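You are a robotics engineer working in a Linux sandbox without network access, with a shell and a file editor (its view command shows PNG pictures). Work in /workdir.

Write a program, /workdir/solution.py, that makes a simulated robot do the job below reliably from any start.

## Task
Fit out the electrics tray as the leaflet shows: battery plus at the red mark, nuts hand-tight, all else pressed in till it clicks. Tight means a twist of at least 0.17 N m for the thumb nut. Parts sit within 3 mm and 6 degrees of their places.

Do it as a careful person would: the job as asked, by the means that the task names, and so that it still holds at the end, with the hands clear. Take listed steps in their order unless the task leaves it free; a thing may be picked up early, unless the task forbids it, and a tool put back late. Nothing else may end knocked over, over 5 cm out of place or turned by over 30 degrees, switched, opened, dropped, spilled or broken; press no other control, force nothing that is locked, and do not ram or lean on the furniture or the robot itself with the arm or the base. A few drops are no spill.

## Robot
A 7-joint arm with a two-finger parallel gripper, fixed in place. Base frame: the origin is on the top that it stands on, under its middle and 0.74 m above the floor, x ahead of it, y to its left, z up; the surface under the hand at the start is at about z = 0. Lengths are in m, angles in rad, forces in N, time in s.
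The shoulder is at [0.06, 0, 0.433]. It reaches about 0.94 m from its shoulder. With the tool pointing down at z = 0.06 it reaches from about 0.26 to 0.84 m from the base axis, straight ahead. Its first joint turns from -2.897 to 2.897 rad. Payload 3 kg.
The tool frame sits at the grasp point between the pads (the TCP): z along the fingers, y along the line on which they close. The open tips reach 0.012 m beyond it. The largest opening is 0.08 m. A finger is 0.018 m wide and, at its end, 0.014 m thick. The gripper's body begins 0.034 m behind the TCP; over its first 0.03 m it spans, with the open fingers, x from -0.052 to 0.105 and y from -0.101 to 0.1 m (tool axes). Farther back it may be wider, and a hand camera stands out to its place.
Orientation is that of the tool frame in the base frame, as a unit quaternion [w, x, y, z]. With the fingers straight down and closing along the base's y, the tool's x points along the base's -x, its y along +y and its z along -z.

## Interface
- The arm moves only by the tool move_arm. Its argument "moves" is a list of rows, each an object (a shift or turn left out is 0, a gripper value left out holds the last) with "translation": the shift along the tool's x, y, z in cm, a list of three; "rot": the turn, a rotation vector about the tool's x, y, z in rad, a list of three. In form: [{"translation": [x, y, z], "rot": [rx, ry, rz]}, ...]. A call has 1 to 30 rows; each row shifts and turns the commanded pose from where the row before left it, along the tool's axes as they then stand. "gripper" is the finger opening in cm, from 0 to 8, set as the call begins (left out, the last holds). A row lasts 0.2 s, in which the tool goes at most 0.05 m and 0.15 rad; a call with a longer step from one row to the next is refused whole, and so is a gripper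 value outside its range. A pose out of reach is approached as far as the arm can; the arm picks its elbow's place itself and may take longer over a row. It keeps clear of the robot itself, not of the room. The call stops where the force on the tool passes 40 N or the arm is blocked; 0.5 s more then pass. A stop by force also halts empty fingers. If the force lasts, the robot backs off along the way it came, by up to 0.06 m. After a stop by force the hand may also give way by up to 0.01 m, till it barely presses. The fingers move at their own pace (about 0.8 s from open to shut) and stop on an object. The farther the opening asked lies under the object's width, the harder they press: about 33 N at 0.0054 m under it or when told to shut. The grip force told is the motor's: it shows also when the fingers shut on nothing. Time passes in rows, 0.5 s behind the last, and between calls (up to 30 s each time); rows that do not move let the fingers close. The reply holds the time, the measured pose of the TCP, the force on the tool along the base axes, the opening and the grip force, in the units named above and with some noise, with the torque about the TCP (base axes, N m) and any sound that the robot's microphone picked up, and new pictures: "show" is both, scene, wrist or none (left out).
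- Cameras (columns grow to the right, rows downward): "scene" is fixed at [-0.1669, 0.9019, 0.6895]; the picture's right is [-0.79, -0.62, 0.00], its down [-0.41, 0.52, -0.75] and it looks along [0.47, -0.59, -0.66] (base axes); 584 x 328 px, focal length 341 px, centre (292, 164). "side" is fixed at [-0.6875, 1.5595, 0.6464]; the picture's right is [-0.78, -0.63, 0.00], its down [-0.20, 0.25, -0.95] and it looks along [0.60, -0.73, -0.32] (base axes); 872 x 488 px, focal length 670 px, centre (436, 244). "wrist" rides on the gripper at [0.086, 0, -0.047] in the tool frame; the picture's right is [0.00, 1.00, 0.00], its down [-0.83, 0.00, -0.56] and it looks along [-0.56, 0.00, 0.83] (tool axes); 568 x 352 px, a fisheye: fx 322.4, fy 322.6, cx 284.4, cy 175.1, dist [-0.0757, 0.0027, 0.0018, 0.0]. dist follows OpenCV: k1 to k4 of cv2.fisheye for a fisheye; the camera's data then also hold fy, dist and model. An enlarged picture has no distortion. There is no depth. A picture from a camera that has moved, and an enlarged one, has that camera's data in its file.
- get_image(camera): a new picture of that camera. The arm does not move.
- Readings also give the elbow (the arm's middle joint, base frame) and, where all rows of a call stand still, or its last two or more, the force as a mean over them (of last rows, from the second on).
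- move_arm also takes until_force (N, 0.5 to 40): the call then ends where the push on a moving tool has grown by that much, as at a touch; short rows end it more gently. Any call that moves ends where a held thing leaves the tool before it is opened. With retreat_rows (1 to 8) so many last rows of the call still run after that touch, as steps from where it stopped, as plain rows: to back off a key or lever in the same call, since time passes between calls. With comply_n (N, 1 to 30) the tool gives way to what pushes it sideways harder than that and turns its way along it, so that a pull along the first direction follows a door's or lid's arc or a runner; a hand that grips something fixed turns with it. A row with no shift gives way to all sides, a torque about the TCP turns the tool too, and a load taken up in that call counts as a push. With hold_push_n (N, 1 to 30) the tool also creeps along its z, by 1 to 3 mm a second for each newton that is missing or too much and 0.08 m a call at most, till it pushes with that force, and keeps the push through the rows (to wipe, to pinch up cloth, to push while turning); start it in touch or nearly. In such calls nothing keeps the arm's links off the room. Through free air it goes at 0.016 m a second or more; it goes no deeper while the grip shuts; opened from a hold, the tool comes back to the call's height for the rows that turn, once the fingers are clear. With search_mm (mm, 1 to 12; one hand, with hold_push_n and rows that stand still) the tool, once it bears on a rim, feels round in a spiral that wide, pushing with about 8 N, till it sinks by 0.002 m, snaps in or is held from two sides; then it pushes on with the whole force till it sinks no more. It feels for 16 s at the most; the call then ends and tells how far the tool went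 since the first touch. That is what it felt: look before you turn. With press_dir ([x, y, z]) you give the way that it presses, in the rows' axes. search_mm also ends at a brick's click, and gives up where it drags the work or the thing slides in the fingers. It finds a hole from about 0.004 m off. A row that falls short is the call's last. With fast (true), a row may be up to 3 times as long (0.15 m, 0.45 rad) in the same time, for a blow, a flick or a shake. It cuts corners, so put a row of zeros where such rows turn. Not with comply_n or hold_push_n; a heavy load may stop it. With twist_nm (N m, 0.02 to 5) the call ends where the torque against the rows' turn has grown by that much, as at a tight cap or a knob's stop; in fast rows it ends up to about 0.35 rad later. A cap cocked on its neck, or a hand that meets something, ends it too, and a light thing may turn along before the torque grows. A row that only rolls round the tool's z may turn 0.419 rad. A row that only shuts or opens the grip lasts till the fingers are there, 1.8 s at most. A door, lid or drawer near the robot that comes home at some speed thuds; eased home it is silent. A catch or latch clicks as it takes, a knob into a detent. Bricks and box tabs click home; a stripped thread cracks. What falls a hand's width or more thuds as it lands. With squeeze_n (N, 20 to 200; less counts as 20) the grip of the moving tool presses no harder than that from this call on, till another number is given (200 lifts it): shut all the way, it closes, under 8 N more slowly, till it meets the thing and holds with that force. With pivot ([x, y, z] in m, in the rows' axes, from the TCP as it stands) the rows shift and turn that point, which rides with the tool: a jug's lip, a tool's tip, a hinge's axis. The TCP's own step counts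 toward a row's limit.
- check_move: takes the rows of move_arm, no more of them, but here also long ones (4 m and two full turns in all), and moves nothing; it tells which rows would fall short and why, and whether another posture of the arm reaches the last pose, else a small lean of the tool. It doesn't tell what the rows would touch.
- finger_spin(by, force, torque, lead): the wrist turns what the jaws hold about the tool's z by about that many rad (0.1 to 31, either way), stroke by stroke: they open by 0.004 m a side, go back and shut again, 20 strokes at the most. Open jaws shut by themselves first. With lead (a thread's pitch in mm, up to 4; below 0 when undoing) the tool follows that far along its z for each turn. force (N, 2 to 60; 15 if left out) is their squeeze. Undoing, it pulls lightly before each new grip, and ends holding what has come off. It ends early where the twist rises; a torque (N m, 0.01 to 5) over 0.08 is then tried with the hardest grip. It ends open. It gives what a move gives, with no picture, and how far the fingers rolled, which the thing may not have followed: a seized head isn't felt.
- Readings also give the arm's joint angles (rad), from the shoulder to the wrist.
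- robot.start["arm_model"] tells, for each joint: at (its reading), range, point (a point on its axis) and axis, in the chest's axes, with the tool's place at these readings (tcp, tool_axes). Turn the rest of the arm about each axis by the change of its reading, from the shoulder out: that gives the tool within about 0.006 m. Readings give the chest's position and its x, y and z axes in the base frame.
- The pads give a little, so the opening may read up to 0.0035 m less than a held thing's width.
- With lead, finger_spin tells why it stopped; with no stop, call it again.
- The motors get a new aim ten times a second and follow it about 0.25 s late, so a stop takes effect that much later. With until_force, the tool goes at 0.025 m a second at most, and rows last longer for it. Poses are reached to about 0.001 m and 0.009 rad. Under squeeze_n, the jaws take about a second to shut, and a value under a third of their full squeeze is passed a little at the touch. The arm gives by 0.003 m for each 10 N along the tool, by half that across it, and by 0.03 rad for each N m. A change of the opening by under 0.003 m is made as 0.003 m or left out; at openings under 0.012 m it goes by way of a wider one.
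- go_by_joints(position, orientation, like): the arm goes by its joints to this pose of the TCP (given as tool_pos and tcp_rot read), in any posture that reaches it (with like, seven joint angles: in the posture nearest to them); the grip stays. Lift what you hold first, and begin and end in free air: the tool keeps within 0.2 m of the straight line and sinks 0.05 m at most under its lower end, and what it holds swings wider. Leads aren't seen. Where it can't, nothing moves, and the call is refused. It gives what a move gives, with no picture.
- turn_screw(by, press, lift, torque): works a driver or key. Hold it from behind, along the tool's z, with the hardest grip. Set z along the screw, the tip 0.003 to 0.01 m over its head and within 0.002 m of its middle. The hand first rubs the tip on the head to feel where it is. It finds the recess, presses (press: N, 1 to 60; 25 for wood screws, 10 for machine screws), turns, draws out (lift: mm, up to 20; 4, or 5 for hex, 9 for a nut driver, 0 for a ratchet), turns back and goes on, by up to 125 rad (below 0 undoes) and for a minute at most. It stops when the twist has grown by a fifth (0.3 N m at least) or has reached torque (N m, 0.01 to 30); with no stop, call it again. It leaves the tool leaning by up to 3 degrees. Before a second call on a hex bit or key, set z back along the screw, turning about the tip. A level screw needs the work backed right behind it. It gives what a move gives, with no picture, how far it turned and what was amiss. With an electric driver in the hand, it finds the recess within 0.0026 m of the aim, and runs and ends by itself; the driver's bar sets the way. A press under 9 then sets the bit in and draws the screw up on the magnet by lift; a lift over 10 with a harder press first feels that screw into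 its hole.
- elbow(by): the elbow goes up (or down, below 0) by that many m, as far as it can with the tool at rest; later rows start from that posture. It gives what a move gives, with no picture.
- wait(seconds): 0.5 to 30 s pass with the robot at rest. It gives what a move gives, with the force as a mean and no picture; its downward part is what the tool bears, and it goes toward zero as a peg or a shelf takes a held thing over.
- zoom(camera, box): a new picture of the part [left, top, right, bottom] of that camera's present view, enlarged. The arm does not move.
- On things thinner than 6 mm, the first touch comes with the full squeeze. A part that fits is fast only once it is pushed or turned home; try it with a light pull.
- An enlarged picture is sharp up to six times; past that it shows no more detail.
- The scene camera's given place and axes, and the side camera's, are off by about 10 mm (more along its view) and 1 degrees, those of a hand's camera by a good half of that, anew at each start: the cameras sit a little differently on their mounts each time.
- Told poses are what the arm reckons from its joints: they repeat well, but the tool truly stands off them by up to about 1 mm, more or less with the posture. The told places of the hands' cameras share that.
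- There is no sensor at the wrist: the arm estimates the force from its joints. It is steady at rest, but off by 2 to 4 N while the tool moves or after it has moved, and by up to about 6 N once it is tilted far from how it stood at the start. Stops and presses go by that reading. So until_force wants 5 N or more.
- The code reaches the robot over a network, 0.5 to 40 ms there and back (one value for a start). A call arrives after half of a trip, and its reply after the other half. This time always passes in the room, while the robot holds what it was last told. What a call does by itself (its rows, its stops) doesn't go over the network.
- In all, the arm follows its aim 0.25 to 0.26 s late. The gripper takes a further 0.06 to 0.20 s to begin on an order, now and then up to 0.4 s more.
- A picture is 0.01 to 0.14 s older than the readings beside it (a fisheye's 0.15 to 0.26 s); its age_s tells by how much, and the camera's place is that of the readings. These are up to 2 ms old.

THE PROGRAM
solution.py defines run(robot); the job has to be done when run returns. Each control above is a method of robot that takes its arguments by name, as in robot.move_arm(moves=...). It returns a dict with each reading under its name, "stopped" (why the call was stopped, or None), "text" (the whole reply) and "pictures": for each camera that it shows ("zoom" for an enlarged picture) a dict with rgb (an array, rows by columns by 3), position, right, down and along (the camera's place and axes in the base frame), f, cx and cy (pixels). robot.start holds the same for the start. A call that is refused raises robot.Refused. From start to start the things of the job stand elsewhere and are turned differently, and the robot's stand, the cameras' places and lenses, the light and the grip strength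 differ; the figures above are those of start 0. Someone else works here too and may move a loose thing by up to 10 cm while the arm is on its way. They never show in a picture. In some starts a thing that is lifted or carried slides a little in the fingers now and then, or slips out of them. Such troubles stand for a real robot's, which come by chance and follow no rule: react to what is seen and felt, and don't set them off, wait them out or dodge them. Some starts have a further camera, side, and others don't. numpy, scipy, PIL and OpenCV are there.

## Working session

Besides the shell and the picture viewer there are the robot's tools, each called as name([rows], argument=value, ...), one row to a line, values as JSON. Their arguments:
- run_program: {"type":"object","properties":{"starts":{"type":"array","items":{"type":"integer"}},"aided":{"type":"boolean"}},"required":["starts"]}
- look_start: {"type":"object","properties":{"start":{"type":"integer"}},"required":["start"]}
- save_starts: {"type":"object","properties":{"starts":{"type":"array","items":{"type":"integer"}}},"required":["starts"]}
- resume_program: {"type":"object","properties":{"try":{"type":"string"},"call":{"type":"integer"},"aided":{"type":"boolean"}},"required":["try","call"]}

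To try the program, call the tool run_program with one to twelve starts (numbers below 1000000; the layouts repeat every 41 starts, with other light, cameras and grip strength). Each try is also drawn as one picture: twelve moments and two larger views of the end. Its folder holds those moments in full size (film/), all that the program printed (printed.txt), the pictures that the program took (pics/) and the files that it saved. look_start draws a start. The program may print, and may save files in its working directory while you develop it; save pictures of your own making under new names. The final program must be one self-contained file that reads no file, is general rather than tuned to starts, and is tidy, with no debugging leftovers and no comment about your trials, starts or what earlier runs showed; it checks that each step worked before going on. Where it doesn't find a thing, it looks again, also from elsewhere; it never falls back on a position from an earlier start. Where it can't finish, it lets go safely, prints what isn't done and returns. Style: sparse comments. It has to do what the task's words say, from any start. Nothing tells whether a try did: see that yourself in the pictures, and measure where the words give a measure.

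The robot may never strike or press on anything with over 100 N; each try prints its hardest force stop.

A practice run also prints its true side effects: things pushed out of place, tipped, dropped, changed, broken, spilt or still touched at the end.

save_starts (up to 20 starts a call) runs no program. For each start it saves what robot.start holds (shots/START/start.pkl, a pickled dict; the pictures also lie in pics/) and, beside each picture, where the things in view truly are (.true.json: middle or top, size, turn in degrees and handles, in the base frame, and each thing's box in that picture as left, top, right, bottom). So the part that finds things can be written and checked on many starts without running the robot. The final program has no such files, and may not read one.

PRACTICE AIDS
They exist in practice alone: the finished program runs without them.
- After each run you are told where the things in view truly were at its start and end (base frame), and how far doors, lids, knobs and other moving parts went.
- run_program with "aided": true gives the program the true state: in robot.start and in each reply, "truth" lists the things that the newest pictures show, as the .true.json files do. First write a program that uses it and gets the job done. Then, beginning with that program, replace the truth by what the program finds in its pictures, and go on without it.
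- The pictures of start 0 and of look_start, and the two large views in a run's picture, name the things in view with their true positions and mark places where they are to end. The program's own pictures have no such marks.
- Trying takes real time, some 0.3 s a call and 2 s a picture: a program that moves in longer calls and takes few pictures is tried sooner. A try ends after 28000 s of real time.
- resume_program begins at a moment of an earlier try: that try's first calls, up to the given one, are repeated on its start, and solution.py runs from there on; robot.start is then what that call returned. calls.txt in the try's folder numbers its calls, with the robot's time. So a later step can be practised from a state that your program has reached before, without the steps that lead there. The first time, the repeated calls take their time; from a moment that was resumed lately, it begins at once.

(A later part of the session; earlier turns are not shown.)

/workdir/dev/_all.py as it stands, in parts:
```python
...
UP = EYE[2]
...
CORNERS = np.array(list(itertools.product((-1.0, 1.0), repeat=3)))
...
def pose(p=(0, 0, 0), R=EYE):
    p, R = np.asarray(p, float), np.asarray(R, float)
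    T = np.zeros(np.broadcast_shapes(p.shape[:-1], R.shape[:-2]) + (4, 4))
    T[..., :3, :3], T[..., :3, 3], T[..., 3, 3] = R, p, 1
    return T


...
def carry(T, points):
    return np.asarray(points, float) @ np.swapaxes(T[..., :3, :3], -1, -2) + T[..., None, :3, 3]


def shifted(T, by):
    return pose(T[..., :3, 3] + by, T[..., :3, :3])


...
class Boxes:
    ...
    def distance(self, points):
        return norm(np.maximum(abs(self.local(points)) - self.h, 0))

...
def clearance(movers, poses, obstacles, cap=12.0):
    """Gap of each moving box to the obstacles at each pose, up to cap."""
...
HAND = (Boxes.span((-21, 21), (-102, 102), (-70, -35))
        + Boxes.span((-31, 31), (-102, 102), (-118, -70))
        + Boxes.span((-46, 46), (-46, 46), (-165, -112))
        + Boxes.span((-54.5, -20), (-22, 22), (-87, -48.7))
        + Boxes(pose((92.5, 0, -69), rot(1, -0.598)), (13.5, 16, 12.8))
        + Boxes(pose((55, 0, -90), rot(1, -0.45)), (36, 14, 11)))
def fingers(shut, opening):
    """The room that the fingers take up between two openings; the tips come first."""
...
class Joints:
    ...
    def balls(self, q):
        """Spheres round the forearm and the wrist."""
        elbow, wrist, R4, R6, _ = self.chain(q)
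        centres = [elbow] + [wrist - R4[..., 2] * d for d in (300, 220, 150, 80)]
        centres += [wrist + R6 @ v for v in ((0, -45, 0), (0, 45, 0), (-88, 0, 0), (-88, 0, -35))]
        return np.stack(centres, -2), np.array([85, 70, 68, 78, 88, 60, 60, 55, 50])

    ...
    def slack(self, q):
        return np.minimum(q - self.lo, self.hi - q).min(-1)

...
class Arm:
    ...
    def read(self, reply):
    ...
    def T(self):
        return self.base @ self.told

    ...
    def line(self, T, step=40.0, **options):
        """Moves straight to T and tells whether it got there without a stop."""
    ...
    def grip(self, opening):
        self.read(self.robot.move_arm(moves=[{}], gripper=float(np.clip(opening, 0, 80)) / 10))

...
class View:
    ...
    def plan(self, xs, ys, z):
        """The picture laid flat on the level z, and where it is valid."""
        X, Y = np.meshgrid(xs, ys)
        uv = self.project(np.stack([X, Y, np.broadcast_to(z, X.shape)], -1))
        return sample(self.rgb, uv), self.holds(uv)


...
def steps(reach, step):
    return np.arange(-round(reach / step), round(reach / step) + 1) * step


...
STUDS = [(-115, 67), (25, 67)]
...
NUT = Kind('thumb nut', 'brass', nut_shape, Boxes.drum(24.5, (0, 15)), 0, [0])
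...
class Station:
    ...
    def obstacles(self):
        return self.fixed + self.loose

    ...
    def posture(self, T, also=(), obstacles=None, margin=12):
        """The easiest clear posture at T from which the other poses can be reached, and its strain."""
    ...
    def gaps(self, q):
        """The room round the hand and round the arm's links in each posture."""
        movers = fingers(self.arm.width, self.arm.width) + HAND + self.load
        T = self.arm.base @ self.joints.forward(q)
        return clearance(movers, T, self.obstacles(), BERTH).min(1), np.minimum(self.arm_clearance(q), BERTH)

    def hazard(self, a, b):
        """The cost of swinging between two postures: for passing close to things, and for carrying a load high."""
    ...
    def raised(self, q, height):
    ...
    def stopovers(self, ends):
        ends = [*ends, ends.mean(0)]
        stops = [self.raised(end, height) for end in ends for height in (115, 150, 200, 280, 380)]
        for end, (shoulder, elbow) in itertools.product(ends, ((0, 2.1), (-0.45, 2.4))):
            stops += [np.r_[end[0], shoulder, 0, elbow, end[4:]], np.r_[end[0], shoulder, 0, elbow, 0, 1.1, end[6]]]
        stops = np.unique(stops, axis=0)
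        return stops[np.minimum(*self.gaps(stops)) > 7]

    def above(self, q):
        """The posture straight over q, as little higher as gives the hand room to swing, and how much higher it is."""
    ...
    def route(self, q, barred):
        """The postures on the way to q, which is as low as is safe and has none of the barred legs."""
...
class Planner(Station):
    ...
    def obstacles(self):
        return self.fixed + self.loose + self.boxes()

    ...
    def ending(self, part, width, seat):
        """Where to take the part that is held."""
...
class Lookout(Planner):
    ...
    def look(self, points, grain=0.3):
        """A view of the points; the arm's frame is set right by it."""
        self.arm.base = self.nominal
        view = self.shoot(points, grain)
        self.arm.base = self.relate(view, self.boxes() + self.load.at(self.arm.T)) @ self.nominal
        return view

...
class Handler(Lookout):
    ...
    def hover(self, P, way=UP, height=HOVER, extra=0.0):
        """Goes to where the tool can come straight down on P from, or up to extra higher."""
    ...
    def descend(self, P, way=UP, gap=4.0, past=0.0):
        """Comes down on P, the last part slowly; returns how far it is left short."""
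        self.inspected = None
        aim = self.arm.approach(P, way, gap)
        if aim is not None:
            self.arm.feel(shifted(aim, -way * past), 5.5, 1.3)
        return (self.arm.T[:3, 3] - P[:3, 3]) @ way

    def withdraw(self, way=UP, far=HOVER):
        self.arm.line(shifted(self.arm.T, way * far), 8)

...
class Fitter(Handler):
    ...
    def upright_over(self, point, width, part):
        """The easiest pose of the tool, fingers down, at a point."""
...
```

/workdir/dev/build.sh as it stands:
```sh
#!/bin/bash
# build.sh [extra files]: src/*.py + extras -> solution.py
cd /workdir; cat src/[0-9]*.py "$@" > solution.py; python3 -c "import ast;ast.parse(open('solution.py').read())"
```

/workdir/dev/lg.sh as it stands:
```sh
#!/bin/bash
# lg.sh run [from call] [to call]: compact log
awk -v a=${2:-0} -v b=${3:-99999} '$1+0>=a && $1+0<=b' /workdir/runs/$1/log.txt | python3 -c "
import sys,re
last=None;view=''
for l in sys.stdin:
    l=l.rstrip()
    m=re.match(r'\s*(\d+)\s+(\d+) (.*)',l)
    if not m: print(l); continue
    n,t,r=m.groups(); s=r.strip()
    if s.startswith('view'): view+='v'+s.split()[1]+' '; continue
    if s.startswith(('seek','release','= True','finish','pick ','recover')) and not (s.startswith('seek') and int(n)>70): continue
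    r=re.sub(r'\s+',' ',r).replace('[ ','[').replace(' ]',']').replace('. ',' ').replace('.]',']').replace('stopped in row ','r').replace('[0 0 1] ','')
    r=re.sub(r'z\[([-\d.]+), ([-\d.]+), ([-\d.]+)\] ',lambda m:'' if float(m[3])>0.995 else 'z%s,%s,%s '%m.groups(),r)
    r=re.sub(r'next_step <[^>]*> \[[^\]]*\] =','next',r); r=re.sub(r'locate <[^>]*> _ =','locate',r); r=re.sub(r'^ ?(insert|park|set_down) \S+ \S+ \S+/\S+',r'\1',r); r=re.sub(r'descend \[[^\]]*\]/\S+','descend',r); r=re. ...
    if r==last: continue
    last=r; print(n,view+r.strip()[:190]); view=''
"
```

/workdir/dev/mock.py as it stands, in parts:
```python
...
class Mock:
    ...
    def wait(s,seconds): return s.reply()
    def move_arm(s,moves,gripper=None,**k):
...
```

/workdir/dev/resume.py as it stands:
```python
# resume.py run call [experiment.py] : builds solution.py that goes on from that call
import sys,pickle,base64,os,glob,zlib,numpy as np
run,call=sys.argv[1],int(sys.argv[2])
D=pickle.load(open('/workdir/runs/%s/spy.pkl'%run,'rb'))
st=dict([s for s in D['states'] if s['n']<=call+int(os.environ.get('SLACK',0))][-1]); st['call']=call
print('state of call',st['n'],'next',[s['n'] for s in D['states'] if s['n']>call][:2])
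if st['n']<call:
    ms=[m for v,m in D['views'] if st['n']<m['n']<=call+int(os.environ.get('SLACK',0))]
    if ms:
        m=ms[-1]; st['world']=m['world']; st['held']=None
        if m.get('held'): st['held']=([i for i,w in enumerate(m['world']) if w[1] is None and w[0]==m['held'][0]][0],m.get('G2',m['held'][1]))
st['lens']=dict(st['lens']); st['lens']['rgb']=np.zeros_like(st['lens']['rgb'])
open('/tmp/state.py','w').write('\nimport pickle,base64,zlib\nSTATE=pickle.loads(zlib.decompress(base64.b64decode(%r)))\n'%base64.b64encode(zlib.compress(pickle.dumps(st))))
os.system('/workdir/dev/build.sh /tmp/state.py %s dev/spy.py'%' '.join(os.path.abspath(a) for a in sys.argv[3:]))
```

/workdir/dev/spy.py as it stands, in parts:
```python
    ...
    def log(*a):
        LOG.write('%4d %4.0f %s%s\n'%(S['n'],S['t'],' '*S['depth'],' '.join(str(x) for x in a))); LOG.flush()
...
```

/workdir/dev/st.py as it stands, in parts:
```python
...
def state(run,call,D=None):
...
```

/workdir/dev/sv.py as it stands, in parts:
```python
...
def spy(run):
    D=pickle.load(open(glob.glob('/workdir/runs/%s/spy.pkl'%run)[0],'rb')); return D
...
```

```bash
cd /workdir; for s in 41 45 46 47 50 52 53 63 73 77; do echo == $s; dev/lg.sh 040_start$s | grep -E '![a-z]|40 N|blocked|fell short|left the tool' | grep -v 'no clear way' | cut -c1-170 | uniq | head -14; done
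```

```text
== 41
207 !refused go_by_joints it found no way there; nothing moved
235 !refused go_by_joints it found no way there; nothing moved
664 !refused go_by_joints it found no way there; nothing moved
1129 move [-310.5 -38.1 21.9] F [-0.4 0.2 1.3] w33.3 ['r1: the force on the tool passed its limit at 40 N (the readings are from after the stop)']
1131 !pick Trouble the fingers missed the thumb nut
== 45
197 !pick Trouble the fingers missed the 20 A fuse
470 !refused go_by_joints it found no way there; nothing moved
471 !set_down Trouble the arm found no way to a place
471 !refused go_by_joints it found no way there; nothing moved
554 !pick Trouble the 5 A fuse slipped from the fingers
632 !refused go_by_joints it found no way there; nothing moved
634 !insert Trouble the arm found no way to a place
634 !refused go_by_joints it found no way there; nothing moved
== 46
508 move [255.6 -78.1 24.5] F [2 0.6 -2.5] w0.0 ['r3: the force on the tool passed its limit at 40 N (the readings are from after the stop)']
676 move [452.7 121.5 53] F [1.9 0.4 -2.8] w0.0 ['r3: the held thing left the tool']
676 !pick Trouble the flasher slipped from the fingers
721 go_b [413.4 189.4 75.5] F [1.3 -0.2 -1.2] w0.0 ['stopped: the held thing left the tool']
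721 !insert Trouble the arm was stopped on its way
746 go_b [424.3 164.2 46.4] F [1.7 -0.7 -1.1] w0.0 ['stopped: the held thing left the tool']
746 !set_down Trouble the arm was stopped on its way
== 47
190 !refused go_by_joints it found no way there; nothing moved
191 !insert Trouble the arm found no way to a place
191 !refused go_by_joints it found no way there; nothing moved
191 !insert Trouble the arm found no way to a place
191 !refused go_by_joints it found no way there; nothing moved
194 go_b [-78.1 -45.1 200.2] F [0.5 -1.2 0.6] w0.0 ['heard: thud', 'stopped: the held thing left the tool']
194 !park Trouble the arm was stopped on its way
231 move [-27.8 -48.5 67.4] F [-1.9 -0.4 0.3] w0.0 ['r1: the held thing left the tool']
231 !insert Trouble the 20 A fuse slipped from the fingers
255 !refused go_by_joints it found no way there; nothing moved
362 !refused go_by_joints it found no way there; nothing moved
393 move [357.4 101.4 25.6] F [-0.1 -0.1 -0.1] w0.0 ['r1: the force on the tool passed its limit at 40 N (the readings are from after the stop)']
395 !pick Trouble the fingers missed the 15 A fuse
591 !refused go_by_joints it found no way there; nothing moved
== 50
94 !pick Trouble the fingers met something beside the 30 A fuse
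137 go_b [-108 -48.1 70.4] F [-0.3 0.6 -0.1] w0.0 ['stopped: the held thing left the tool']
137 !park Trouble the arm was stopped on its way
360 !pick Trouble the fingers met something beside the 15 A fuse
378 !pick Trouble the fingers met something beside the 15 A fuse
662 go_b [-122.9 -27.7 138.2] F [-1.4 2.3 0.5] w0.0 ['heard: thud', 'stopped: the held thing left the tool']
662 !insert Trouble the arm was stopped on its way
== 52
354 go_b [-60.9 -26.8 94.6] F [0.9 -1.8 0] w0.0 ['stopped: the held thing left the tool']
354 !insert Trouble the arm was stopped on its way
376 !pick Trouble the fingers missed the 10 A fuse
450 go_b [-78.9 -4.2 133.3] F [-0.8 -2.8 -1.5] w0.0 ['stopped: the held thing left the tool']
450 !insert Trouble the arm was stopped on its way
575 !refused go_by_joints it found no way there; nothing moved
577 go_b [183.4 -9.3 116.5] F [0.5 -0.6 -0.5] w0.0 ['heard: thud', 'stopped: the held thing left the tool']
577 !park Trouble the arm was stopped on its way
698 go_b [286.4 138.3 60.4] F [-0.5 -2.3 -2.8] w0.0 ['stopped: the held thing left the tool']
698 !set_down Trouble the arm was stopped on its way
757 !refused go_by_joints it found no way there; nothing moved
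930 !refused go_by_joints it found no way there; nothing moved
935 !pick Trouble the arm found no way to a place
1054 !refused go_by_joints it found no way there; nothing moved
== 53
119 move [-107.3 -48.3 53.2] F [1.2 0.3 0.5] w0.0 ['r10: the held thing left the tool']
119 !park Trouble the 30 A fuse slipped from the fingers
181 !pick Trouble the fingers missed the 20 A fuse
198 !pick Trouble the fingers missed the 20 A fuse
216 !pick Trouble the fingers missed the 20 A fuse
244 !pick Trouble the fingers met something beside the 20 A fuse
261 !pick Trouble the fingers met something beside the 20 A fuse
288 !pick Trouble the fingers missed the 20 A fuse
404 !pick Trouble the fingers met something beside the 15 A fuse
517 go_b [293.7 188.2 193.6] F [1.3 -0.4 0.6] w0.0 ['heard: thud', 'stopped: the held thing left the tool']
517 !park Trouble the arm was stopped on its way
557 go_b [-42.4 157.9 192.5] F [-1.2 -1.6 0.1] w0.0 ['heard: thud', 'stopped: the held thing left the tool']
557 !set_down Trouble the arm was stopped on its way
688 go_b [113.1 129.4 169.4] F [1.5 0 -0.9] w0.0 ['heard: thud', 'stopped: the held thing left the tool']
== 63
319 !refused go_by_joints it found no way there; nothing moved
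== 73
69 !pick Trouble the fingers missed the 30 A fuse
== 77
78 !pick Trouble the fingers met something beside the 30 A fuse
271 go_b [333 137.4 92.9] F [0.8 0 0.4] w0.0 ['stopped: the held thing left the tool']
271 !set_down Trouble the arm was stopped on its way
304 go_b [365.7 154.4 112.1] F [-0.4 0.3 1.4] w0.0 ['stopped: the held thing left the tool']
304 !set_down Trouble the arm was stopped on its way
351 go_b [446.4 180.3 67.6] F [-0.9 -0.2 -1.5] w0.0 ['heard: thud', 'stopped: the held thing left the tool']
351 !park Trouble the arm was stopped on its way
1049 go_b [-300.8 75 118.9] F [-1.2 -1 0.7] w0.0 ['stopped: the held thing left the tool']
1049 !insert Trouble the arm was stopped on its way
1211 move [-121 -218.5 12.6] F [-1.3 1.2 1.5] w11.7 ['r1: the force on the tool passed its limit at 40 N (the readings are from after the stop)']
```

```bash
cd /workdir; F='descend.* = -?[01]\.|move \[.*UF.\]$|^[0-9]+ (insert|park|set_down)|inspect|free_spot'; dev/lg.sh 040_start46 660 790 | grep -v -E "$F" | cut -c1-170;  dev/lg.sh 040_start77 245 380 | grep -v -E "$F" | cut -c1-170
```

```text
660 move [-36.3 3.1 61.5] F [-7.3 -2.4 17.3] w29.2 ['heard: snap']
660 drive = -0.35
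665 v88 sighted True ([-34.7 2.8 44] 0.91 R) ERR[0.3 -1.2 0] tilt 0/1 moved 1.5
665 ###### [flasher 30]
665 next (4.4 flasher P=[453.1 121 18.4]/y-79,t-30 floor w28 )
670 v89 sighted flasher True ([454.2 112.1 13.9] z-0.17,0.98,-0.0 0.86 R) moved 1.3
676 move [452.7 121.5 53] F [1.9 0.4 -2.8] w0.0 ['r3: the held thing left the tool']
676 !pick Trouble the flasher slipped from the fingers
676 hunt <flasher None>
685 v90 v91 seek flasher ([481.7 113.6 13.5] z-0.12,0.99,-0.0 0.81 R) 0s
685 next (4.4 flasher P=[480.5 123.6 17.9]/y-83,t-30 floor w28 )
690 v92 sighted flasher True ([481.3 113.3 13.4] z-0.12,0.99,-0.0 0.88 R) moved 0.5
702 v93 in_hand 0.96 shift [-0.7 -1 -1.1] turn [-0.2 1 -0.4] w27.2
709 next (0.5 flasher P=[445.5 182.4 32.7]/y-157,t0 Seat30^0 w28 )
714 v94 sighted flasher True ([439.9 180.9 21] 0.95 R) moved 1.6
721 go_b [413.4 189.4 75.5] F [1.3 -0.2 -1.2] w0.0 ['stopped: the held thing left the tool']
721 !insert Trouble the arm was stopped on its way
721 hunt <flasher None>
732 v95 v96 seek flasher ([403.9 139.5 14] z-0.85,-0.53,-0.0 0.86 R) 0s
732 next (9.3 flasher P=[399.3 136.6 21.2]/y31,t0 floor w28 )
736 v97 sighted flasher True ([403.6 139.1 14] z-0.85,-0.52,-0.0 0.91 R) moved 0.6
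746 go_b [424.3 164.2 46.4] F [1.7 -0.7 -1.1] w0.0 ['stopped: the held thing left the tool']
746 !set_down Trouble the arm was stopped on its way
746 hunt <flasher None>
757 v98 v99 seek flasher ([417.2 163.9 14.1] z0.87,-0.49,-0.0 0.80 R) 0s
757 next (4.6 flasher P=[426 159 18.5]/y-209,t-30 floor w28 )
761 v100 sighted flasher True ([416.9 163.4 14.1] z0.87,-0.49,-0.0 0.93 R) moved 0.6
774 v101 in_hand 0.88 shift [-0.5 -1 -0.8] turn [-0.2 0.5 -0.4] w26.8
781 next (0.5 flasher P=[440.1 180.5 32.7]/y-262,t0 Seat30^0 w28 )
786 v102 sighted flasher True ([440.8 180.6 21] 0.91 R) moved 0.8
250 v36 in_hand 0.77 shift [0.4 0.7 0.6] turn [-0.3 -0.6 0.1] w17.5 ERR[0.5 0.1 -0.4] tilt 0/1
254 drive = -0.25
259 v37 sighted True ([-27.8 -47.9 34.5] 0.86 R) ERR[0.2 0.1 0.5] tilt 0/2 moved 0.2
259 ###### [10 A fuse -48]
259 next_step <regulator [299.9 115 27.9]> None 1 = (3.8 regulator P=[299.9 115 37.7]/y-179,t0 floor w42 )
259 next (9.0 regulator P=[299.9 115 37.7]/y-179,t0 floor w42 )
264 v38 sighted regulator True ([300.3 114.9 27.9] 0.94 R) ERR[0.3 -0.1 -0.1] tilt 0/0 moved 0.4
271 go_b [333 137.4 92.9] F [0.8 0 0.4] w0.0 ['stopped: the held thing left the tool']
271 !set_down Trouble the arm was stopped on its way
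271 hunt <regulator None>
284 v39 v40 seek regulator ([314.1 123.1 28.4] 0.50 R) 9s
284 next_step <regulator [314.1 123.1 28.4]> None 1 = (3.8 regulator P=[314.1 123.1 38.1]/y83,t0 floor w42 )
284 next (5.7 regulator P=[314.1 123.1 38.1]/y83,t0 floor w42 )
290 v41 v42 locate ([312.6 122.3 30] 0.67 free) ERR[1.6 -0.7 -6] tilt 4/0
293 v43 locate ([311.1 122.4 36] 0.82 R) ERR[0.1 -0.6 -0] tilt 0/0 (5s cpu)
293 next_step <regulator [311.1 122.4 36]> None 1 = (3.8 regulator P=[311.1 122.4 45.7]/y-99,t0 floor w42 )
293 next (5.7 regulator P=[311.1 122.4 45.7]/y-99,t0 floor w42 ) (3s cpu)
297 v44 sighted regulator True ([311 122.4 36] 0.75 R) ERR[-0 -0.6 -0] tilt 0/0 moved 0.2
304 go_b [365.7 154.4 112.1] F [-0.4 0.3 1.4] w0.0 ['stopped: the held thing left the tool']
304 !set_down Trouble the arm was stopped on its way
304 hunt <regulator None>
317 v45 v46 seek regulator ([344 133.4 29.7] z0.14,-0.71,0.69 0.50 free) 10s
317 next (8.9 10 A fuse P=[258.8 142.6 24.6]/y-267,t35 floor w19 )
321 v47 sighted 10 A fuse True ([258.6 136.7 11.4] z1.0,0.05,-0.0 0.95 R) ERR[-0.4 -0.3 -0.6] tilt 90/90 moved 0.6
321 play _ = -1.30
334 v48 in_hand 0.95 shift [0.2 -0.9 0.2] turn [-0.1 0.1 0] w17.5 ERR[-0 -0.3 -0.7] tilt 90/90
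340 next (4.7 10 A fuse P=[444.3 177.8 15.1]/y-202,t-20 Slot-98^5 w19 )
344 v49 sighted 10 A fuse True ([437.2 181.4 2.5] z0.93,-0.38,0.0 0.98 R) ERR[0.2 0.4 -0.5] tilt 89/90 moved 1.0
351 go_b [446.4 180.3 67.6] F [-0.9 -0.2 -1.5] w0.0 ['heard: thud', 'stopped: the held thing left the tool']
351 !park Trouble the arm was stopped on its way
351 hunt <10 A fuse None>
364 v50 v51 seek 10 A fuse ([468.9 176.5 2.5] z0.96,-0.29,-0.0 0.94 R) 0s
364 next (7.3 10 A fuse P=[472.2 175.5 12.7]/y-196,t0 floor w19 )
368 v52 sighted 10 A fuse True ([469.9 176.4 2.5] z0.96,-0.28,-0.0 0.88 R) ERR[0.9 0.4 -0.5] tilt 90/90 moved 1.1
380 v53 in_hand 0.70 shift [-0.8 0.7 -1.1] turn [-0.1 1.2 -0.2] w17.5 ERR[-0.1 2.7 0.6] tilt 88/90
```

```bash
cd /workdir; cat > /tmp/exp_nut.py <<'E'
def EXPERIMENT(F,log,S):
    arm=F.arm; robot=F.robot
    np.set_printoptions(precision=3,suppress=True)
    arm.grip(38); F.withdraw()
    nuts=[p for p in F.parts if p.kind is NUT]
    for p,(x,y) in zip(nuts,STUDS): p.T=pose((x,y,115))
    def tz(r): return r['wrist_torque'][2]
    def curve(n,step):
        r=robot.move_arm(moves=[{}],gripper=0); r=robot.wait(seconds=0.5); out=[tz(r)]; log('grip',r['grip_width'],r['finger_force'],r['ft_force'])
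        for i in range(n):
            r=robot.move_arm(moves=[{'rot':[0,0,step]},{},{}]); out.append(tz(r))
        log('curve',np.array(out),r['ft_force'])
        r=robot.move_arm(moves=[{}],gripper=3.4); r=robot.wait(seconds=0.5); log('open',tz(r))
        r=robot.move_arm(moves=[{'rot':[0,0,-step*n/4]}]*4); arm.read(r); arm.aim=arm.told
    def twist(t):
        r=robot.move_arm(moves=[{}],gripper=0); r=robot.wait(seconds=0.5); a=tz(r); q=r['joint angles'][6]
        r=robot.move_arm(moves=[{'rot':[0,0,0.04]}]*20,twist_nm=t); b=tz(r); q2=r['joint angles'][6]; txt=r['stopped']
        r=robot.wait(seconds=0.5); c=tz(r)
        r=robot.move_arm(moves=[{}],gripper=3.4); r=robot.wait(seconds=0.5); log('twist',t,'%.3f %.3f %.3f %.3f turned %.3f'%(a,b,c,tz(r),q2-q),txt)
        r=robot.move_arm(moves=[{'rot':[0,0,-(q2-q)/4]}]*4); arm.read(r); arm.aim=arm.told
    for p,(x,y) in zip(nuts,STUDS):
        P=F.upright_over(np.array([x,y,136.]),33,p)
        arm.grip(34); F.hover(P,height=18); F.look(np.array([x,y,120])+CORNERS*(45,45,0)); F.descend(P,gap=9)
        log('q',arm.q)
        curve(6,0.05); twist(0.22)
        for k in range(2):
            r=robot.finger_spin(by=12,force=40,torque=0.25,lead=1); arm.read(r); arm.aim=arm.told
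            arm.line(pose(P[:3,3],arm.T[:3,:3]),5)
            log('q',arm.q)
            if k==0: twist(0.22)
        curve(10,0.04); twist(0.22); twist(0.22)
        F.withdraw()
E
python3 dev/resume.py 037_start21 229 /tmp/exp_nut.py; grep -E '\. fing' runs/037_start21/log.txt | cut -c1-200 | head -8
```

```text
state of call 186 next []
 194  341  . fing [-115.5   68.1  136.8] F [ 0.  -0.2 -0.5] w38.0 ['fingers rolled: 6.231', 'strokes: 11']
 206  420  . fing [ 24.5  68.7 136.5] F [-0.5  0.7 -0.1] w38.3 ['fingers rolled: 6.807', 'strokes: 12']
 217  506  . fing [ 24.3  68.5 135.4] F [-0.2 -0.2 -0.8] w38.3 ['fingers rolled: 6.196', 'strokes: 11']
 229  587  . fing [-116.    67.9  135.2] F [-0.1 -0.6 -0.7] w38.0 ['fingers rolled: 6.213', 'strokes: 11']
 240  649  . fing [-116.2   67.9  132.9] F [ 1.5 -1.   0.4] w38.3 ['fingers rolled: 14.992', 'strokes: 6']
 252  722  . fing [ 24.6  68.6 135. ] F [ 0.4 -0.1  0.2] w38.3 ['fingers rolled: 14.992', 'strokes: 7']
 264  764  . fing [-115.4   67.8  130.5] F [0.3 0.2 0.9] w38.0 ['stopped: the force on the tool passed its limit at 40 N (the readings are from after the stop)', 'fingers rolled: 8.552', 'strokes: 4']
 273  831  . fing [ 24.3  68.5 135. ] F [ 0.5 -0.8 -0.1] w37.7 ['fingers rolled: 11.345', 'strokes: 6', 'stopped: the twist at the wrist rose to the torque asked for']
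```

resume_program(try="037_start21", call=229)

```text
start 21: the program ran to its end; ended at 947 s after 136 calls; force stops 0; side effects: none; picture: runs/041_start21/film.png
truly, at the start (base frame, m): scooter battery middle [0.395, 0.445, 0.056], turned -90.0 degrees; hold-down bar middle [0.325, 0.445, 0.022], turned -90.0 degrees; five amp fuse middle [0.37, -0.093, 0.012], turned 43.0 degrees; ten amp fuse middle [0.275, 0.0, 0.018], turned -90.0 degrees; fifteen amp fuse middle [0.275, -0.155, 0.018], turned -90.0 degrees; ten amp fuse middle [0.383, -0.054, 0.012], turned 13.0 degrees; twenty amp fuse middle [0.306, -0.184, 0.01], turned -90.0 degrees; thirty amp fuse middle [0.419, -0.065, 0.012], turned 135.0 degrees; thumb nut middle [0.252, 0.471, 0.017], turned 57.0 degrees; thumb nut middle [0.27, 0.405, 0.017], turned -90.0 degrees; terminal cap middle [0.098, 0.465, 0.008], turned 9.0 degrees; terminal cap middle [0.294, 0.513, 0.017], turned -111.0 degrees; square relay middle [0.467, 0.032, 0.012], turned -96.0 degrees; square relay middle [0.292, -0.081, 0.028], turned 147.0 degrees; ignition unit middle [0.466, 0.278, 0.027], turned -77.0 degrees; finned regulator middle [0.406, -0.219, 0.021], turned -98.0 degrees
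truly, at the end (base frame, m): scooter battery middle [0.342, 0.224, 0.072], turned -90.0 degrees; hold-down bar middle [0.35, 0.225, 0.116], turned -90.0 degrees; five amp fuse middle [0.369, -0.094, 0.012], turned 42.0 degrees; ten amp fuse middle [0.275, -0.001, 0.018], turned -90.0 degrees; fifteen amp fuse middle [0.275, -0.156, 0.018], turned -90.0 degrees; ten amp fuse middle [0.383, -0.054, 0.012], turned 11.0 degrees; twenty amp fuse middle [0.307, -0.189, 0.007], turned -59.0 degrees; thirty amp fuse middle [0.419, -0.066, 0.012], turned 137.0 degrees; thumb nut middle [0.351, 0.154, 0.121], turned -114.0 degrees; thumb nut middle [0.351, 0.294, 0.121], turned -172.0 degrees; terminal cap middle [0.098, 0.465, 0.008], turned 9.0 degrees; terminal cap middle [0.293, 0.512, 0.017], turned -111.0 degrees; square relay middle [0.467, 0.032, 0.012], turned -96.0 degrees; square relay middle [0.292, -0.082, 0.028], turned 147.0 degrees; ignition unit middle [0.466, 0.278, 0.027], turned -77.0 degrees; finned regulator middle [0.406, -0.219, 0.021], turned -98.0 degrees
robot 947 s, real 415 s, cpu 1 s, calls 365
```

```bash
cd /workdir; grep -v -E 'view|descend' runs/041_start21/log.txt | cut -c1-220
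```

```text
 237  596 q [ 0.764  0.321  0.019  2.648 -0.051  0.173 -1.26 ]
 239  598 grip 0.0241 32.0 [1.5, 0.2, -0.3]
 245  605 curve [-0.04  0.11 -0.06  0.01  0.02  0.11  0.14] [2.0, -0.4, 3.1]
 247  607 open 0.05
 251  617 . move [-115.384   67.785  135.738] F [-0.4 -0.2  0.5] w23.8 ['stopped in row 20: the torque grew by the amount asked']
 254  620 twist 0.22 -0.080 0.140 0.150 0.150 turned 0.606 stopped in row 20: the torque grew by the amount asked; the commanded pose is now the measured one
 256  663 . fing [-116.094   67.885  133.24 ] F [ 0.  -1.4 -0.3] w38.0 ['fingers rolled: 12.008', 'strokes: 5']
 257  664 q [ 1.114  0.335 -0.237  2.634  0.386  0.201  1.189]
 260  672 . move [-116.085   67.784  135.64 ] F [-0.8 -1.4  0.5] w23.8 ['stopped in row 17: the torque grew by the amount asked']
 263  675 twist 0.22 -0.100 -0.030 -0.030 -0.020 turned 0.513 stopped in row 17: the torque grew by the amount asked; the commanded pose is now the measured one
 265  727 . fing [-115.587   67.785  134.938] F [0.  0.7 0.2] w38.0 ['fingers rolled: 12.008', 'strokes: 5']
 266  728 q [ 1.025  0.326 -0.171  2.639  0.286  0.192  0.812]
 268  730 grip 0.0238 31.8 [0.1, 2.7, 0.1]
 278  741 curve [-0.05  0.06 -0.02  0.17  0.12  0.19  0.19  0.03  0.08  0.08  0.1 ] [-2.3, 3.4, -0.7]
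 280  743 open 0.01
 284  748 . move [-115.882   66.884  136.039] F [-0.1  0.1  0.7] w23.5 ['stopped in row 4: the torque grew by the amount asked']
 287  751 twist 0.22 0.060 -0.010 -0.020 0.040 turned 0.099 stopped in row 4: the torque grew by the amount asked; the commanded pose is now the measured one
 291  756 . move [-115.683   66.884  135.738] F [ 0.3 -1.1  0.8] w23.5 ['stopped in row 3: the torque grew by the amount asked']
 294  758 twist 0.22 -0.030 -0.090 -0.110 -0.020 turned 0.049 stopped in row 3: the torque grew by the amount asked; the commanded pose is now the measured one
 306  771 q [ 0.005  0.244  0.279  2.843 -0.819  0.098  1.351]
 308  773 grip 0.0241 31.7 [0.7, 3.4, 0.6]
 314  780 curve [-0.02 -0.01  0.01  0.01 -0.05 -0.05  0.02] [-0.2, 6.0, 0.4]
 316  782 open 0.03
 323  794 twist 0.22 0.150 0.160 0.170 0.100 turned 0.552 None
 325  846 . fing [ 24.68   68.451 134.194] F [ 0.3 -0.8  0.9] w38.0 ['fingers rolled: 12.008', 'strokes: 6']
 326  847 q [ 0.511  0.206 -0.026  2.899 -0.035  0.049  0.476]
 329  856 . move [ 23.478  67.555 136.195] F [ 0.  -0.1  0.7] w23.8 ['stopped in row 20: the torque grew by the amount asked']
 332  859 twist 0.22 -0.080 0.060 0.070 0.020 turned 0.574 stopped in row 20: the torque grew by the amount asked; the commanded pose is now the measured one
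 334  914 . fing [ 24.98   68.852 134.993] F [-0.2 -1.1 -0.6] w37.7 ['fingers rolled: 11.24', 'strokes: 6', 'stopped: the twist at the wrist rose to the torque asked for']
 335  914 q [ 0.864  0.227 -0.223  2.869  0.536  0.08   1.504]
 337  916 grip 0.0235 32.0 [4.1, -1.2, -0.8]
 347  927 curve [0.01 0.29 0.25 0.27 0.22 0.22 0.   0.26 0.06 0.24 0.13] [7.9, 0.1, -0.4]
 349  930 open 0.05
 353  934 . move [ 24.579  68.254 136.194] F [1.2 0.1 0.9] w23.5 ['stopped in row 3: the torque grew by the amount asked']
 356  937 twist 0.22 -0.120 -0.190 -0.100 0.030 turned 0.028 stopped in row 3: the torque grew by the amount asked; the commanded pose is now the measured one
 360  941 . move [ 24.379  68.254 136.094] F [-0.4 -0.1  0.5] w23.5 ['stopped in row 3: the torque grew by the amount asked']
 363  944 twist 0.22 -0.100 -0.140 -0.040 -0.010 turned 0.019 stopped in row 3: the torque grew by the amount asked; the commanded pose is now the measured one
```

```bash
cd /workdir/dev; cat st.py ed.py; cat ../src/40_bench.py | head -100
```

```text
# st.py: offline Fitter in the state of a run
from sv import *
def state(run,call,D=None):
    D=D or spy(run); st=[s for s in D['states'] if s['n']<=call][-1]; start=int(run.split('start')[1])
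    M=Mock(0); M.start={**M.start,**st['start']}; M.J=Joints(M.start)
    F=Fitter(M)
    for k in('mount','correction','gains','nominal'): setattr(F,k,st[k])
    F.arm.base=F.nominal; F.furnish(Boxes(*st["leaflet"]) if "leaflet" in st else LEAFLET.at(pose((0,229,3)))); F.arm.base=st['base']
    ms=[m for v,m in D['views'] if m['n']<=call]; m=ms[-1]
    world=m['world'] if m['n']>st['n'] else st['world']
    for p,(name,T,seated,sure) in zip(F.parts,world): p.T=T; p.sure=sure; p.last=None if T is None else p.kind.middle(T)
    for s,i in zip(sum(F.steps,[]),st['seats']):
        if i is not None: s.part=F.parts[i]; s.part.seat=s
    if st['held']: F.held=F.parts[st['held'][0]]; F.held.G=st['held'][1]; F.held.T=None; F.load=F.held.kind.boxes.at(inv(F.held.G))
    M.q=np.array(st['q'] if 'q' in st and st['n']>=m['n'] else m['q']); F.arm.read(M.reply()); F.arm.aim=F.arm.told
    F.D=D
    return F
def sub(f,a,b,n=1):
    import glob
    p=glob.glob('/workdir/src/%s*'%f)[0]; s=open(p).read(); assert s.count(a)>=1,(f,a); assert n!=1 or s.count(a)==1,(f,a,s.count(a)); open(p,'w').write(s.replace(a,b))
def cut(f,a,b,new):
    import glob
    p=glob.glob('/workdir/src/%s*'%f)[0]; s=open(p).read(); assert s.count(a)==1,(f,a,s.count(a)); i=s.index(a); j=s.index(b,i+1) if b else len(s); open(p,'w').write(s[:i]+new+s[j:])
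# ---------------------------------------------------------------- the bench

BOARD_TOP, PLATE_TOP = 9.0, 25.0
FUSE_SOCKETS = [(-108 + 20 * i, -48, 12.1, 26.1, 35) for i in range(6)]
SOCKETS = FUSE_SOCKETS + [(-100, 4, 37.2, 31.2, 40.6), (-35, 4, 37.2, 31.2, 40.6),
                          (95, -40, 29.1, 29.1, 37), (95, 58, 37.1, 21.1, 37)]
ROUND_SOCKET = (30, 4, 36, 40.5)
STUDS = [(-115, 67), (25, 67)]
STUD_TOP = 131.0
LABELS = [(x, -77, 16.5, 12.6) for x, *_ in FUSE_SOCKETS] + [(-120, 42, 22.4, 22.4)]
HOLDERS = ([(180 + 31 * i, -10, 13.8, 28, 18.2) for i in range(6)]
           + [(190, 50, 39.8, 33.8, 22.7), (255, 50, 39.8, 33.8, 22.7), (205, 115, 39.8, 23.8, 17), (300, 115, 32, 32, 17)])
ROUND_HOLDER = (320, 50, 38, 22.7)
RESTS = [(x, 40, 5.7, 30, 15.5) for x in (-310, -220)]
RAIL = (0, 156, 719.5, 7.7, 19.4)


def walls(x, y, w, d, top, foot, thick=3.0):
    boxes = Boxes()
    for s in (-0.5, 0.5):
        boxes += Boxes.block(thick, d, (foot, top), x + s * (w - thick), y)
        boxes += Boxes.block(w, thick, (foot, top), x, y + s * (d - thick))
    return boxes


def round_wall(x, y, d, top, foot):
    R = rot(2, around(12))
    return Boxes(pose(R[:, :, 0] * (d / 2 - 1.5) + (x, y, (top + foot) / 2), R), [(1.5, d / 7.5, (top - foot) / 2)] * 12)


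GROUND = (Boxes.span((-570, 600), (-355, 445), (-40, 0))
          + Boxes.span((-360, 360), (-110, 160), (-5, BOARD_TOP))
          + Boxes.block(290, 200, (0, 18)) + Boxes.block(280, 190, (0, PLATE_TOP)))
NESTS = sum([walls(*s, PLATE_TOP) for s in SOCKETS] + [walls(*h, BOARD_TOP) for h in HOLDERS]
            + [Boxes.block(6, 30, (PLATE_TOP, 33), -58 + s, -48) for s in (-61, 61)]
            + [Boxes.block(w, d, (0, top), x, y) for x, y, w, d, top in RESTS + [RAIL]],
            walls(-45, 58, 122, 47, 49, PLATE_TOP)
            + round_wall(*ROUND_SOCKET, PLATE_TOP) + round_wall(*ROUND_HOLDER, BOARD_TOP))
FITTINGS = sum([Boxes.block(6, 6, (PLATE_TOP, STUD_TOP), *s) for s in STUDS], NESTS)
ROOM = Boxes.span((-900, 900), (440, 600), (0, 1500)) + Boxes.span((600, 1100), (-360, 440), (0, 130))
LEAN = rot(0, -0.524)
LEAFLET = Boxes.span((-213, 213), (0, 60), (-4, 310)).at(pose(R=LEAN))
LEAFLET_ANYWHERE = Boxes.span((-350, 350), (-55, 60), (-4, 320)).at(pose((0, 229, 0), LEAN))
STAND = (Boxes.span((-260, 148), (-135, 220), (66, 102)) + Boxes.drum(220, (98, 250), 40, 0)
         + Boxes.drum(170, (250, 520), 60, 0) + Boxes.block(90, 90, (66, 1200), -170, 170))


def tray_shape(step):
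    shape = Shape(step)
    for x, y, w, d, top in SOCKETS:
        shape.box(w, d, (PLATE_TOP, top), x, y)
    x, y, d, top = ROUND_SOCKET
    shape.turned([(d, PLATE_TOP), (d, top)], x, y)
    for x, y, w, d in LABELS:
        shape.patch(w, d, (x, y, PLATE_TOP))
    return shape


def bench_shape():
    shape = tray_shape(6).box(719.5, 269.3, (0, BOARD_TOP), 0, 25.2, toned=False)
    for x, y, w, d, top in HOLDERS[:-1] + RESTS + [RAIL, (0, 0, 289.7, 199.7, 17.9)]:
        shape.box(w, d, (BOARD_TOP, top), x, y, toned=False)
    return shape


TRAY, ROUGH_TRAY, BENCH = tray_shape(4), tray_shape(9), bench_shape()
TRAY_MIDDLE = np.array([-10, -10, 30.0])
TRAY_CORNERS = np.array(list(itertools.product((-140, 130), (-95, 80), [30.0])))


def white_balance(views):
    bare = np.r_[grid(range(20, 66, 4), range(-85, -35, 4), [PLATE_TOP]), grid(range(60, 130, 4), range(-10, 20, 4), [PLATE_TOP])]
    grey = np.median([np.median(sample(view.rgb, view.project(bare)[:, None])[:, 0], 0) for view in views], 0)
    return (grey[1] / grey).astype(np.float32)


def tray_candidates(view, count=2):
    """Likely poses of the tray in a view from high above, best first."""
    grain = 4.0
    centre = view.on_level(np.array(view.rgb.shape[1::-1]) / 2, 20)[0]
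    xs, ys = centre[0] + steps(700, grain), centre[1] + steps(700, grain)
    rgb, valid = view.plan(xs, ys, 30)
    image = tone(rgb.astype(np.float32), 'bright')
    image[~valid] = np.median(image[valid])
    image = cv2.GaussianBlur(image, (0, 0), 1.0)
    model = np.ones((440, 440), np.float32)
    model[120:320, 75:365] = 0
    x, y, d, _ = ROUND_SOCKET
    cv2.circle(model, (220 + x, 220 + y), 17, 1.6, 3)
    for level, thickness, marks in ((1.6, 3, SOCKETS), (1.3, -1, LABELS)):
        for x, y, w, d, *_ in marks:
            a, b = (np.round(220 + np.array([x, y]) + s * np.array([w - 2, d - 2]) / 2).astype(int) for s in (-1, 1))
            cv2.rectangle(model, tuple(a.tolist()), tuple(b.tolist()), level, thickness)
    model = cv2.GaussianBlur(model, (0, 0), grain)
    X, Y = np.meshgrid(*[steps(184, grain)] * 2)
    found = []
    for yaw in around(120):
        uv = np.stack([X, Y], -1) @ rot(2, yaw)[:2, :2]
        mask = (abs(uv) < (157, 110)).all(-1)
        template = sample(model, uv + 220)
```

```bash
cd /workdir/dev; export OMP_NUM_THREADS=1 OPENBLAS_NUM_THREADS=1; cat > t60.py <<'E'
from st import *
np.set_printoptions(precision=2,suppress=True,linewidth=200)
D=spy('040_start45'); print([s['n'] for s in D['states'] if 680<s['n']<720][:5])
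st=[s for s in D['states'] if s['n']==701][0]; D['states']=[st]
F=state('040_start45',701,D); F.arm.width=33.5
print(F.arm.q,F.arm.T,'base',F.arm.base[:3,3],F.held and F.held.kind.name)
print('slack',F.joints.slack(F.arm.q),F.gaps(F.arm.q[None]),F.above(F.arm.q))
movers=fingers(33.5,33.5)+HAND+F.load
print(clearance(movers,F.arm.T,F.obstacles(),22))
c,r=F.joints.balls(F.arm.q); d=F.obstacles().distance(carry(F.arm.base,c))-r[:,None]; print(d.min(1),d.argmin(1),len(F.fixed.h))
stops=F.stopovers(np.array([F.arm.q,F.arm.q])); print(stops,[F.hazard(F.arm.q,s) for s in stops])
for h in (60,80,100,115,150): print(h,F.raised(F.arm.q,h))
E
python3 t60.py; cd ..; dev/lg.sh 040_start45 702 2000 | grep -v -E 'no clear way|free_spot|ending|set_down' | head -20 | cut -c1-200
```

```text
[686, 701, 701, 701, 701]
[ 1.28  0.6   0.01  2.52 -0.3   0.81 -0.06] [[  0.71   0.06   0.71 139.  ]
 [  0.08  -1.     0.01 -80.91]
 [  0.7    0.04  -0.71  56.07]
 [  0.     0.     0.     1.  ]] base [ 381.26 -234.31   -0.27] fuse cover
slack 0.5218699999999998 (array([7.09]), array([22.])) (array([ 1.28,  0.6 ,  0.01,  2.52, -0.3 ,  0.81, -0.06]), 0)
[[14.86 11.08 21.46 18.65 22.   22.   22.   22.   22.   21.22 22.   22.    7.09]]
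[115.37 173.92 173.8  165.55 154.98 109.97 133.57 105.77 134.79] [129 129 129 129 125 118 122 171 118] 132
[[ 1.26  0.12  0.06  2.65 -0.21  1.15 -0.16]
 [ 1.26 -0.11  0.07  2.64 -0.18  1.38 -0.22]
 [ 1.26  0.29  0.05  2.62 -0.24  1.01 -0.12]
 [ 1.26 -0.31  0.08  2.55 -0.16  1.67 -0.28]
 [ 1.28 -0.45  0.    2.4  -0.3   0.81 -0.06]
 [ 1.28 -0.45  0.    2.4   0.    1.1  -0.06]
 [ 1.28  0.    0.    2.1  -0.3   0.81 -0.06]
 [ 1.28  0.    0.    2.1   0.    1.1  -0.06]] [inf, inf, inf, inf, inf, inf, inf, inf]
60 [ 1.28  0.59  0.02  2.52 -0.3   0.82 -0.07]
80 [ 1.27  0.52  0.02  2.55 -0.29  0.86 -0.08]
100 [ 1.27  0.45  0.03  2.57 -0.28  0.9  -0.09]
115 [ 1.27  0.4   0.04  2.59 -0.27  0.93 -0.1 ]
150 [ 1.26  0.29  0.05  2.62 -0.24  1.01 -0.12]
702 move [140.6 -81.2 85.7] F [-0.1 0.5 -2] w33.7 ['r7: the force on the tool passed its limit at 51 N (the readings are from after the stop)']
```

```bash
cd /workdir; awk '$1>=180 && $1<=196' runs/040_start47/log.txt | cut -c1-200; sed -n '186,196p' runs/040_start47/calls.txt | cut -c1-400; echo; awk '$1>=465 && $1<=474' runs/040_start45/log.txt | cut -c1-200;  sed -n '468,474p' runs/040_start45/calls.txt | cut -c1-400
```

```text
 181  264  view 27 (568, 568) drift [ 0.4 -0.9  0.3] tool [210.5 -10.2  74.4]/y-90,t0
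 181  264  sighted 20 A fuse True Find([210.9  -9.3  18.4] z[0.0, -0.0, 1.0] 0.79 R) ERR[-0.1  0.7  0.4] tilt 0/0  moved 0.8
 186  270  descend [210.9  -9.3  33.7]/y-90,t0 [0. 0. 1.] 7.23 = 0.32 
 189  274 = True 
 189  274 insert [-28. -48.  25.]/y0,t180 [20 A fuse -28]
 190  278  !refused go_by_joints it found no way there; nothing moved
 190  278  !refused go_by_joints it found no way there; nothing moved
 190  278  !refused go_by_joints it found no way there; nothing moved
 191  281  !refused go_by_joints it found no way there; nothing moved
 191  281  !refused go_by_joints it found no way there; nothing moved
 191  281  !refused go_by_joints it found no way there; nothing moved
 191  281 !insert Trouble the arm found no way to a place
 191  281 recover 
 191  281 ending <20 A fuse None> 5.00 [20 A fuse -28] = Plan(5.7   Seat-28^0  ) (5s cpu)
 191  281 insert [-28. -48.  25.]/y0,t180 [20 A fuse -28]
 191  281  !refused go_by_joints it found no way there; nothing moved
 191  281  !refused go_by_joints it found no way there; nothing moved
 191  281  !refused go_by_joints it found no way there; nothing moved
 191  281  !refused go_by_joints it found no way there; nothing moved
 191  281  !refused go_by_joints it found no way there; nothing moved
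 191  281  !refused go_by_joints it found no way there; nothing moved
 191  281 !insert Trouble the arm found no way to a place
 191  281 recover 
 191  281 ending <20 A fuse None> 5.00 [20 A fuse -28] = Plan(6.3   Slot-78^1  ) (6s cpu)
 191  281 park [-78.  -48.   25.8]/y0,t180 [20 A fuse -78]
 191  281  !refused go_by_joints it found no way there; nothing moved
 191  281  !refused go_by_joints it found no way there; nothing moved
 191  281  !refused go_by_joints it found no way there; nothing moved
 194  308  . go_b [-78.1 -45.1 200.2] F [ 0.5 -1.2  0.6] w0.0 ['heard: thud', 'stopped: the held thing left the tool']
 194  308 !park Trouble the arm was stopped on its way
 194  308 recover 
 194  308 hunt <20 A fuse None>
186 270.3 s move_arm
187 271.4 s move_arm
188 272.9 s move_arm
189 274.0 s move_arm
190 277.8 s go_by_joints
191 280.6 s go_by_joints
192 302.7 s go_by_joints
193 303.9 s go_by_joints
194 307.5 s go_by_joints
195 308.6 s go_by_joints
196 309.6 s wait

 466  654 = True 
 468  655 view 60 (568, 568) drift [ 0.1 -0.   0. ] tool [223.   20.2  55.6]/y-82,t0
 468  655 in_hand 0.64 shift [0.3 0.3 0.3] turn [ 4.   0.5 -3.9] w18.5 ERR[ 1.  -0.1 -0.5] tilt 89/90
 468  655 ending <10 A fuse None> 20.08 [10 A fuse -88] = Plan(12.3   floor  ) 
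 468  655 set_down [13.   0.   2.5]/y0,t90 [10 A fuse -88]
 468  655  free_spot <10 A fuse None> [13.   0.   2.5]/y0,t90 20.08 [223.   20.2  55.6] [10 A fuse -88] = [ -95.  -212.     2.8]/y-67,t90 
 470  659  !refused go_by_joints it found no way there; nothing moved
 470  659  !refused go_by_joints it found no way there; nothing moved
 470  659  !refused go_by_joints it found no way there; nothing moved
 470  659  !refused go_by_joints it found no way there; nothing moved
 471  662  !refused go_by_joints it found no way there; nothing moved
 471  662  !refused go_by_joints it found no way there; nothing moved
 471  662 !set_down Trouble the arm found no way to a place
 471  662 recover 
 471  662 ending <10 A fuse None> 20.08 [10 A fuse -88] = Plan(12.3   floor  ) 
 471  662 set_down [13.   0.   2.5]/y0,t90 [10 A fuse -88]
 471  662  free_spot <10 A fuse None> [13.   0.   2.5]/y0,t90 20.08 [223.   19.8 150. ] [10 A fuse -88] = [ -40.  -127.     2.8]/y-269,t90 
 471  662  !refused go_by_joints it found no way there; nothing moved
468 655.0 s zoom
469 656.7 s move_arm
470 658.6 s go_by_joints
471 662.5 s go_by_joints
472 667.9 s go_by_joints
473 669.4 s go_by_joints
474 671.4 s go_by_joints
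```

```bash
cd /workdir/dev; export OMP_NUM_THREADS=1 OPENBLAS_NUM_THREADS=1; cat > t61.py <<'E'
from st import *
np.set_printoptions(precision=2,suppress=True,linewidth=200)
for run,calls in (('040_start47',(181,191,192,194,200)),('040_start45',(468,471,476))):
    D=spy(run)
    print(run)
    for s in D['states']:
        if calls[0]-10<=s['n']<=calls[-1]: print('state',s['n'],np.array(s['q']))
    for v,m in D['views']:
        if calls[0]-10<=m['n']<=calls[-1]+10: print('view',m['n'],np.array(m['q']))
D=spy('040_start47'); D['states']=[[s for s in D['states'] if s['n']==191][0]]
F=state('040_start47',191,D); F.arm.width=4
print(F.joints.lo,F.joints.hi,F.arm.base[:3,3])
seat=F.steps[0][1]; plan=F.ending(F.held,5,seat); P=plan.end@F.held.G
q=F.posture(P,[shifted(P,UP*22)],F.fixed)[0]; print(q); print(F.route(F.above(q)[0],[]))
E
python3 t61.py
```

```text
040_start47
state 177 [-0.21  0.33  0.28  2.83  1.93 -0.05 -0.83]
state 191 [-1.17  0.34  1.24  2.67  2.36 -0.47  0.78]
state 191 [-1.17  0.34  1.24  2.67  2.36 -0.47  0.78]
state 194 [ 0.9  -0.11  0.07  2.99  0.03  0.26 -2.16]
view 174 [-0.28  0.38  0.43  2.79  2.15 -0.17  1.1 ]
view 177 [-0.21  0.33  0.28  2.83  1.93 -0.05 -0.83]
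view 181 [ 0.39  0.51 -0.2   2.74  2.37  0.14  0.99]
view 198 [ 0.86 -0.14 -0.07  2.83  0.13  0.53 -2.42]
view 202 [ 1.67 -0.26 -0.49  2.85  2.57 -0.32 -2.44]
view 207 [ 0.69  0.41  0.15  2.85 -0.14 -0.07  1.09]
view 210 [ 1.59  0.31 -0.33  2.83  1.12  0.    0.26]
040_start45
state 471 [ 0.14  0.33  0.79  2.75  2.16 -0.29  1.73]
view 468 [ 1.12  0.59 -0.15  2.63  2.32  0.1   1.68]
view 477 [ 1.49  0.69  0.01  2.52  0.06 -0.14  1.51]
[-2.86 -1.73 -2.86  0.1  -2.86 -0.58 -3.65] [2.86 1.73 2.86 3.04 2.86 3.12 2.08] [ 180.72 -284.45    0.47]
[ 0.44  0.53  0.12  2.65 -2.06  0.07 -0.53]
[[ 0.23  0.18  0.43  2.89 -0.69  0.12 -1.8 ]
 [ 0.44  0.53  0.12  2.65 -2.06  0.07 -0.53]]
```

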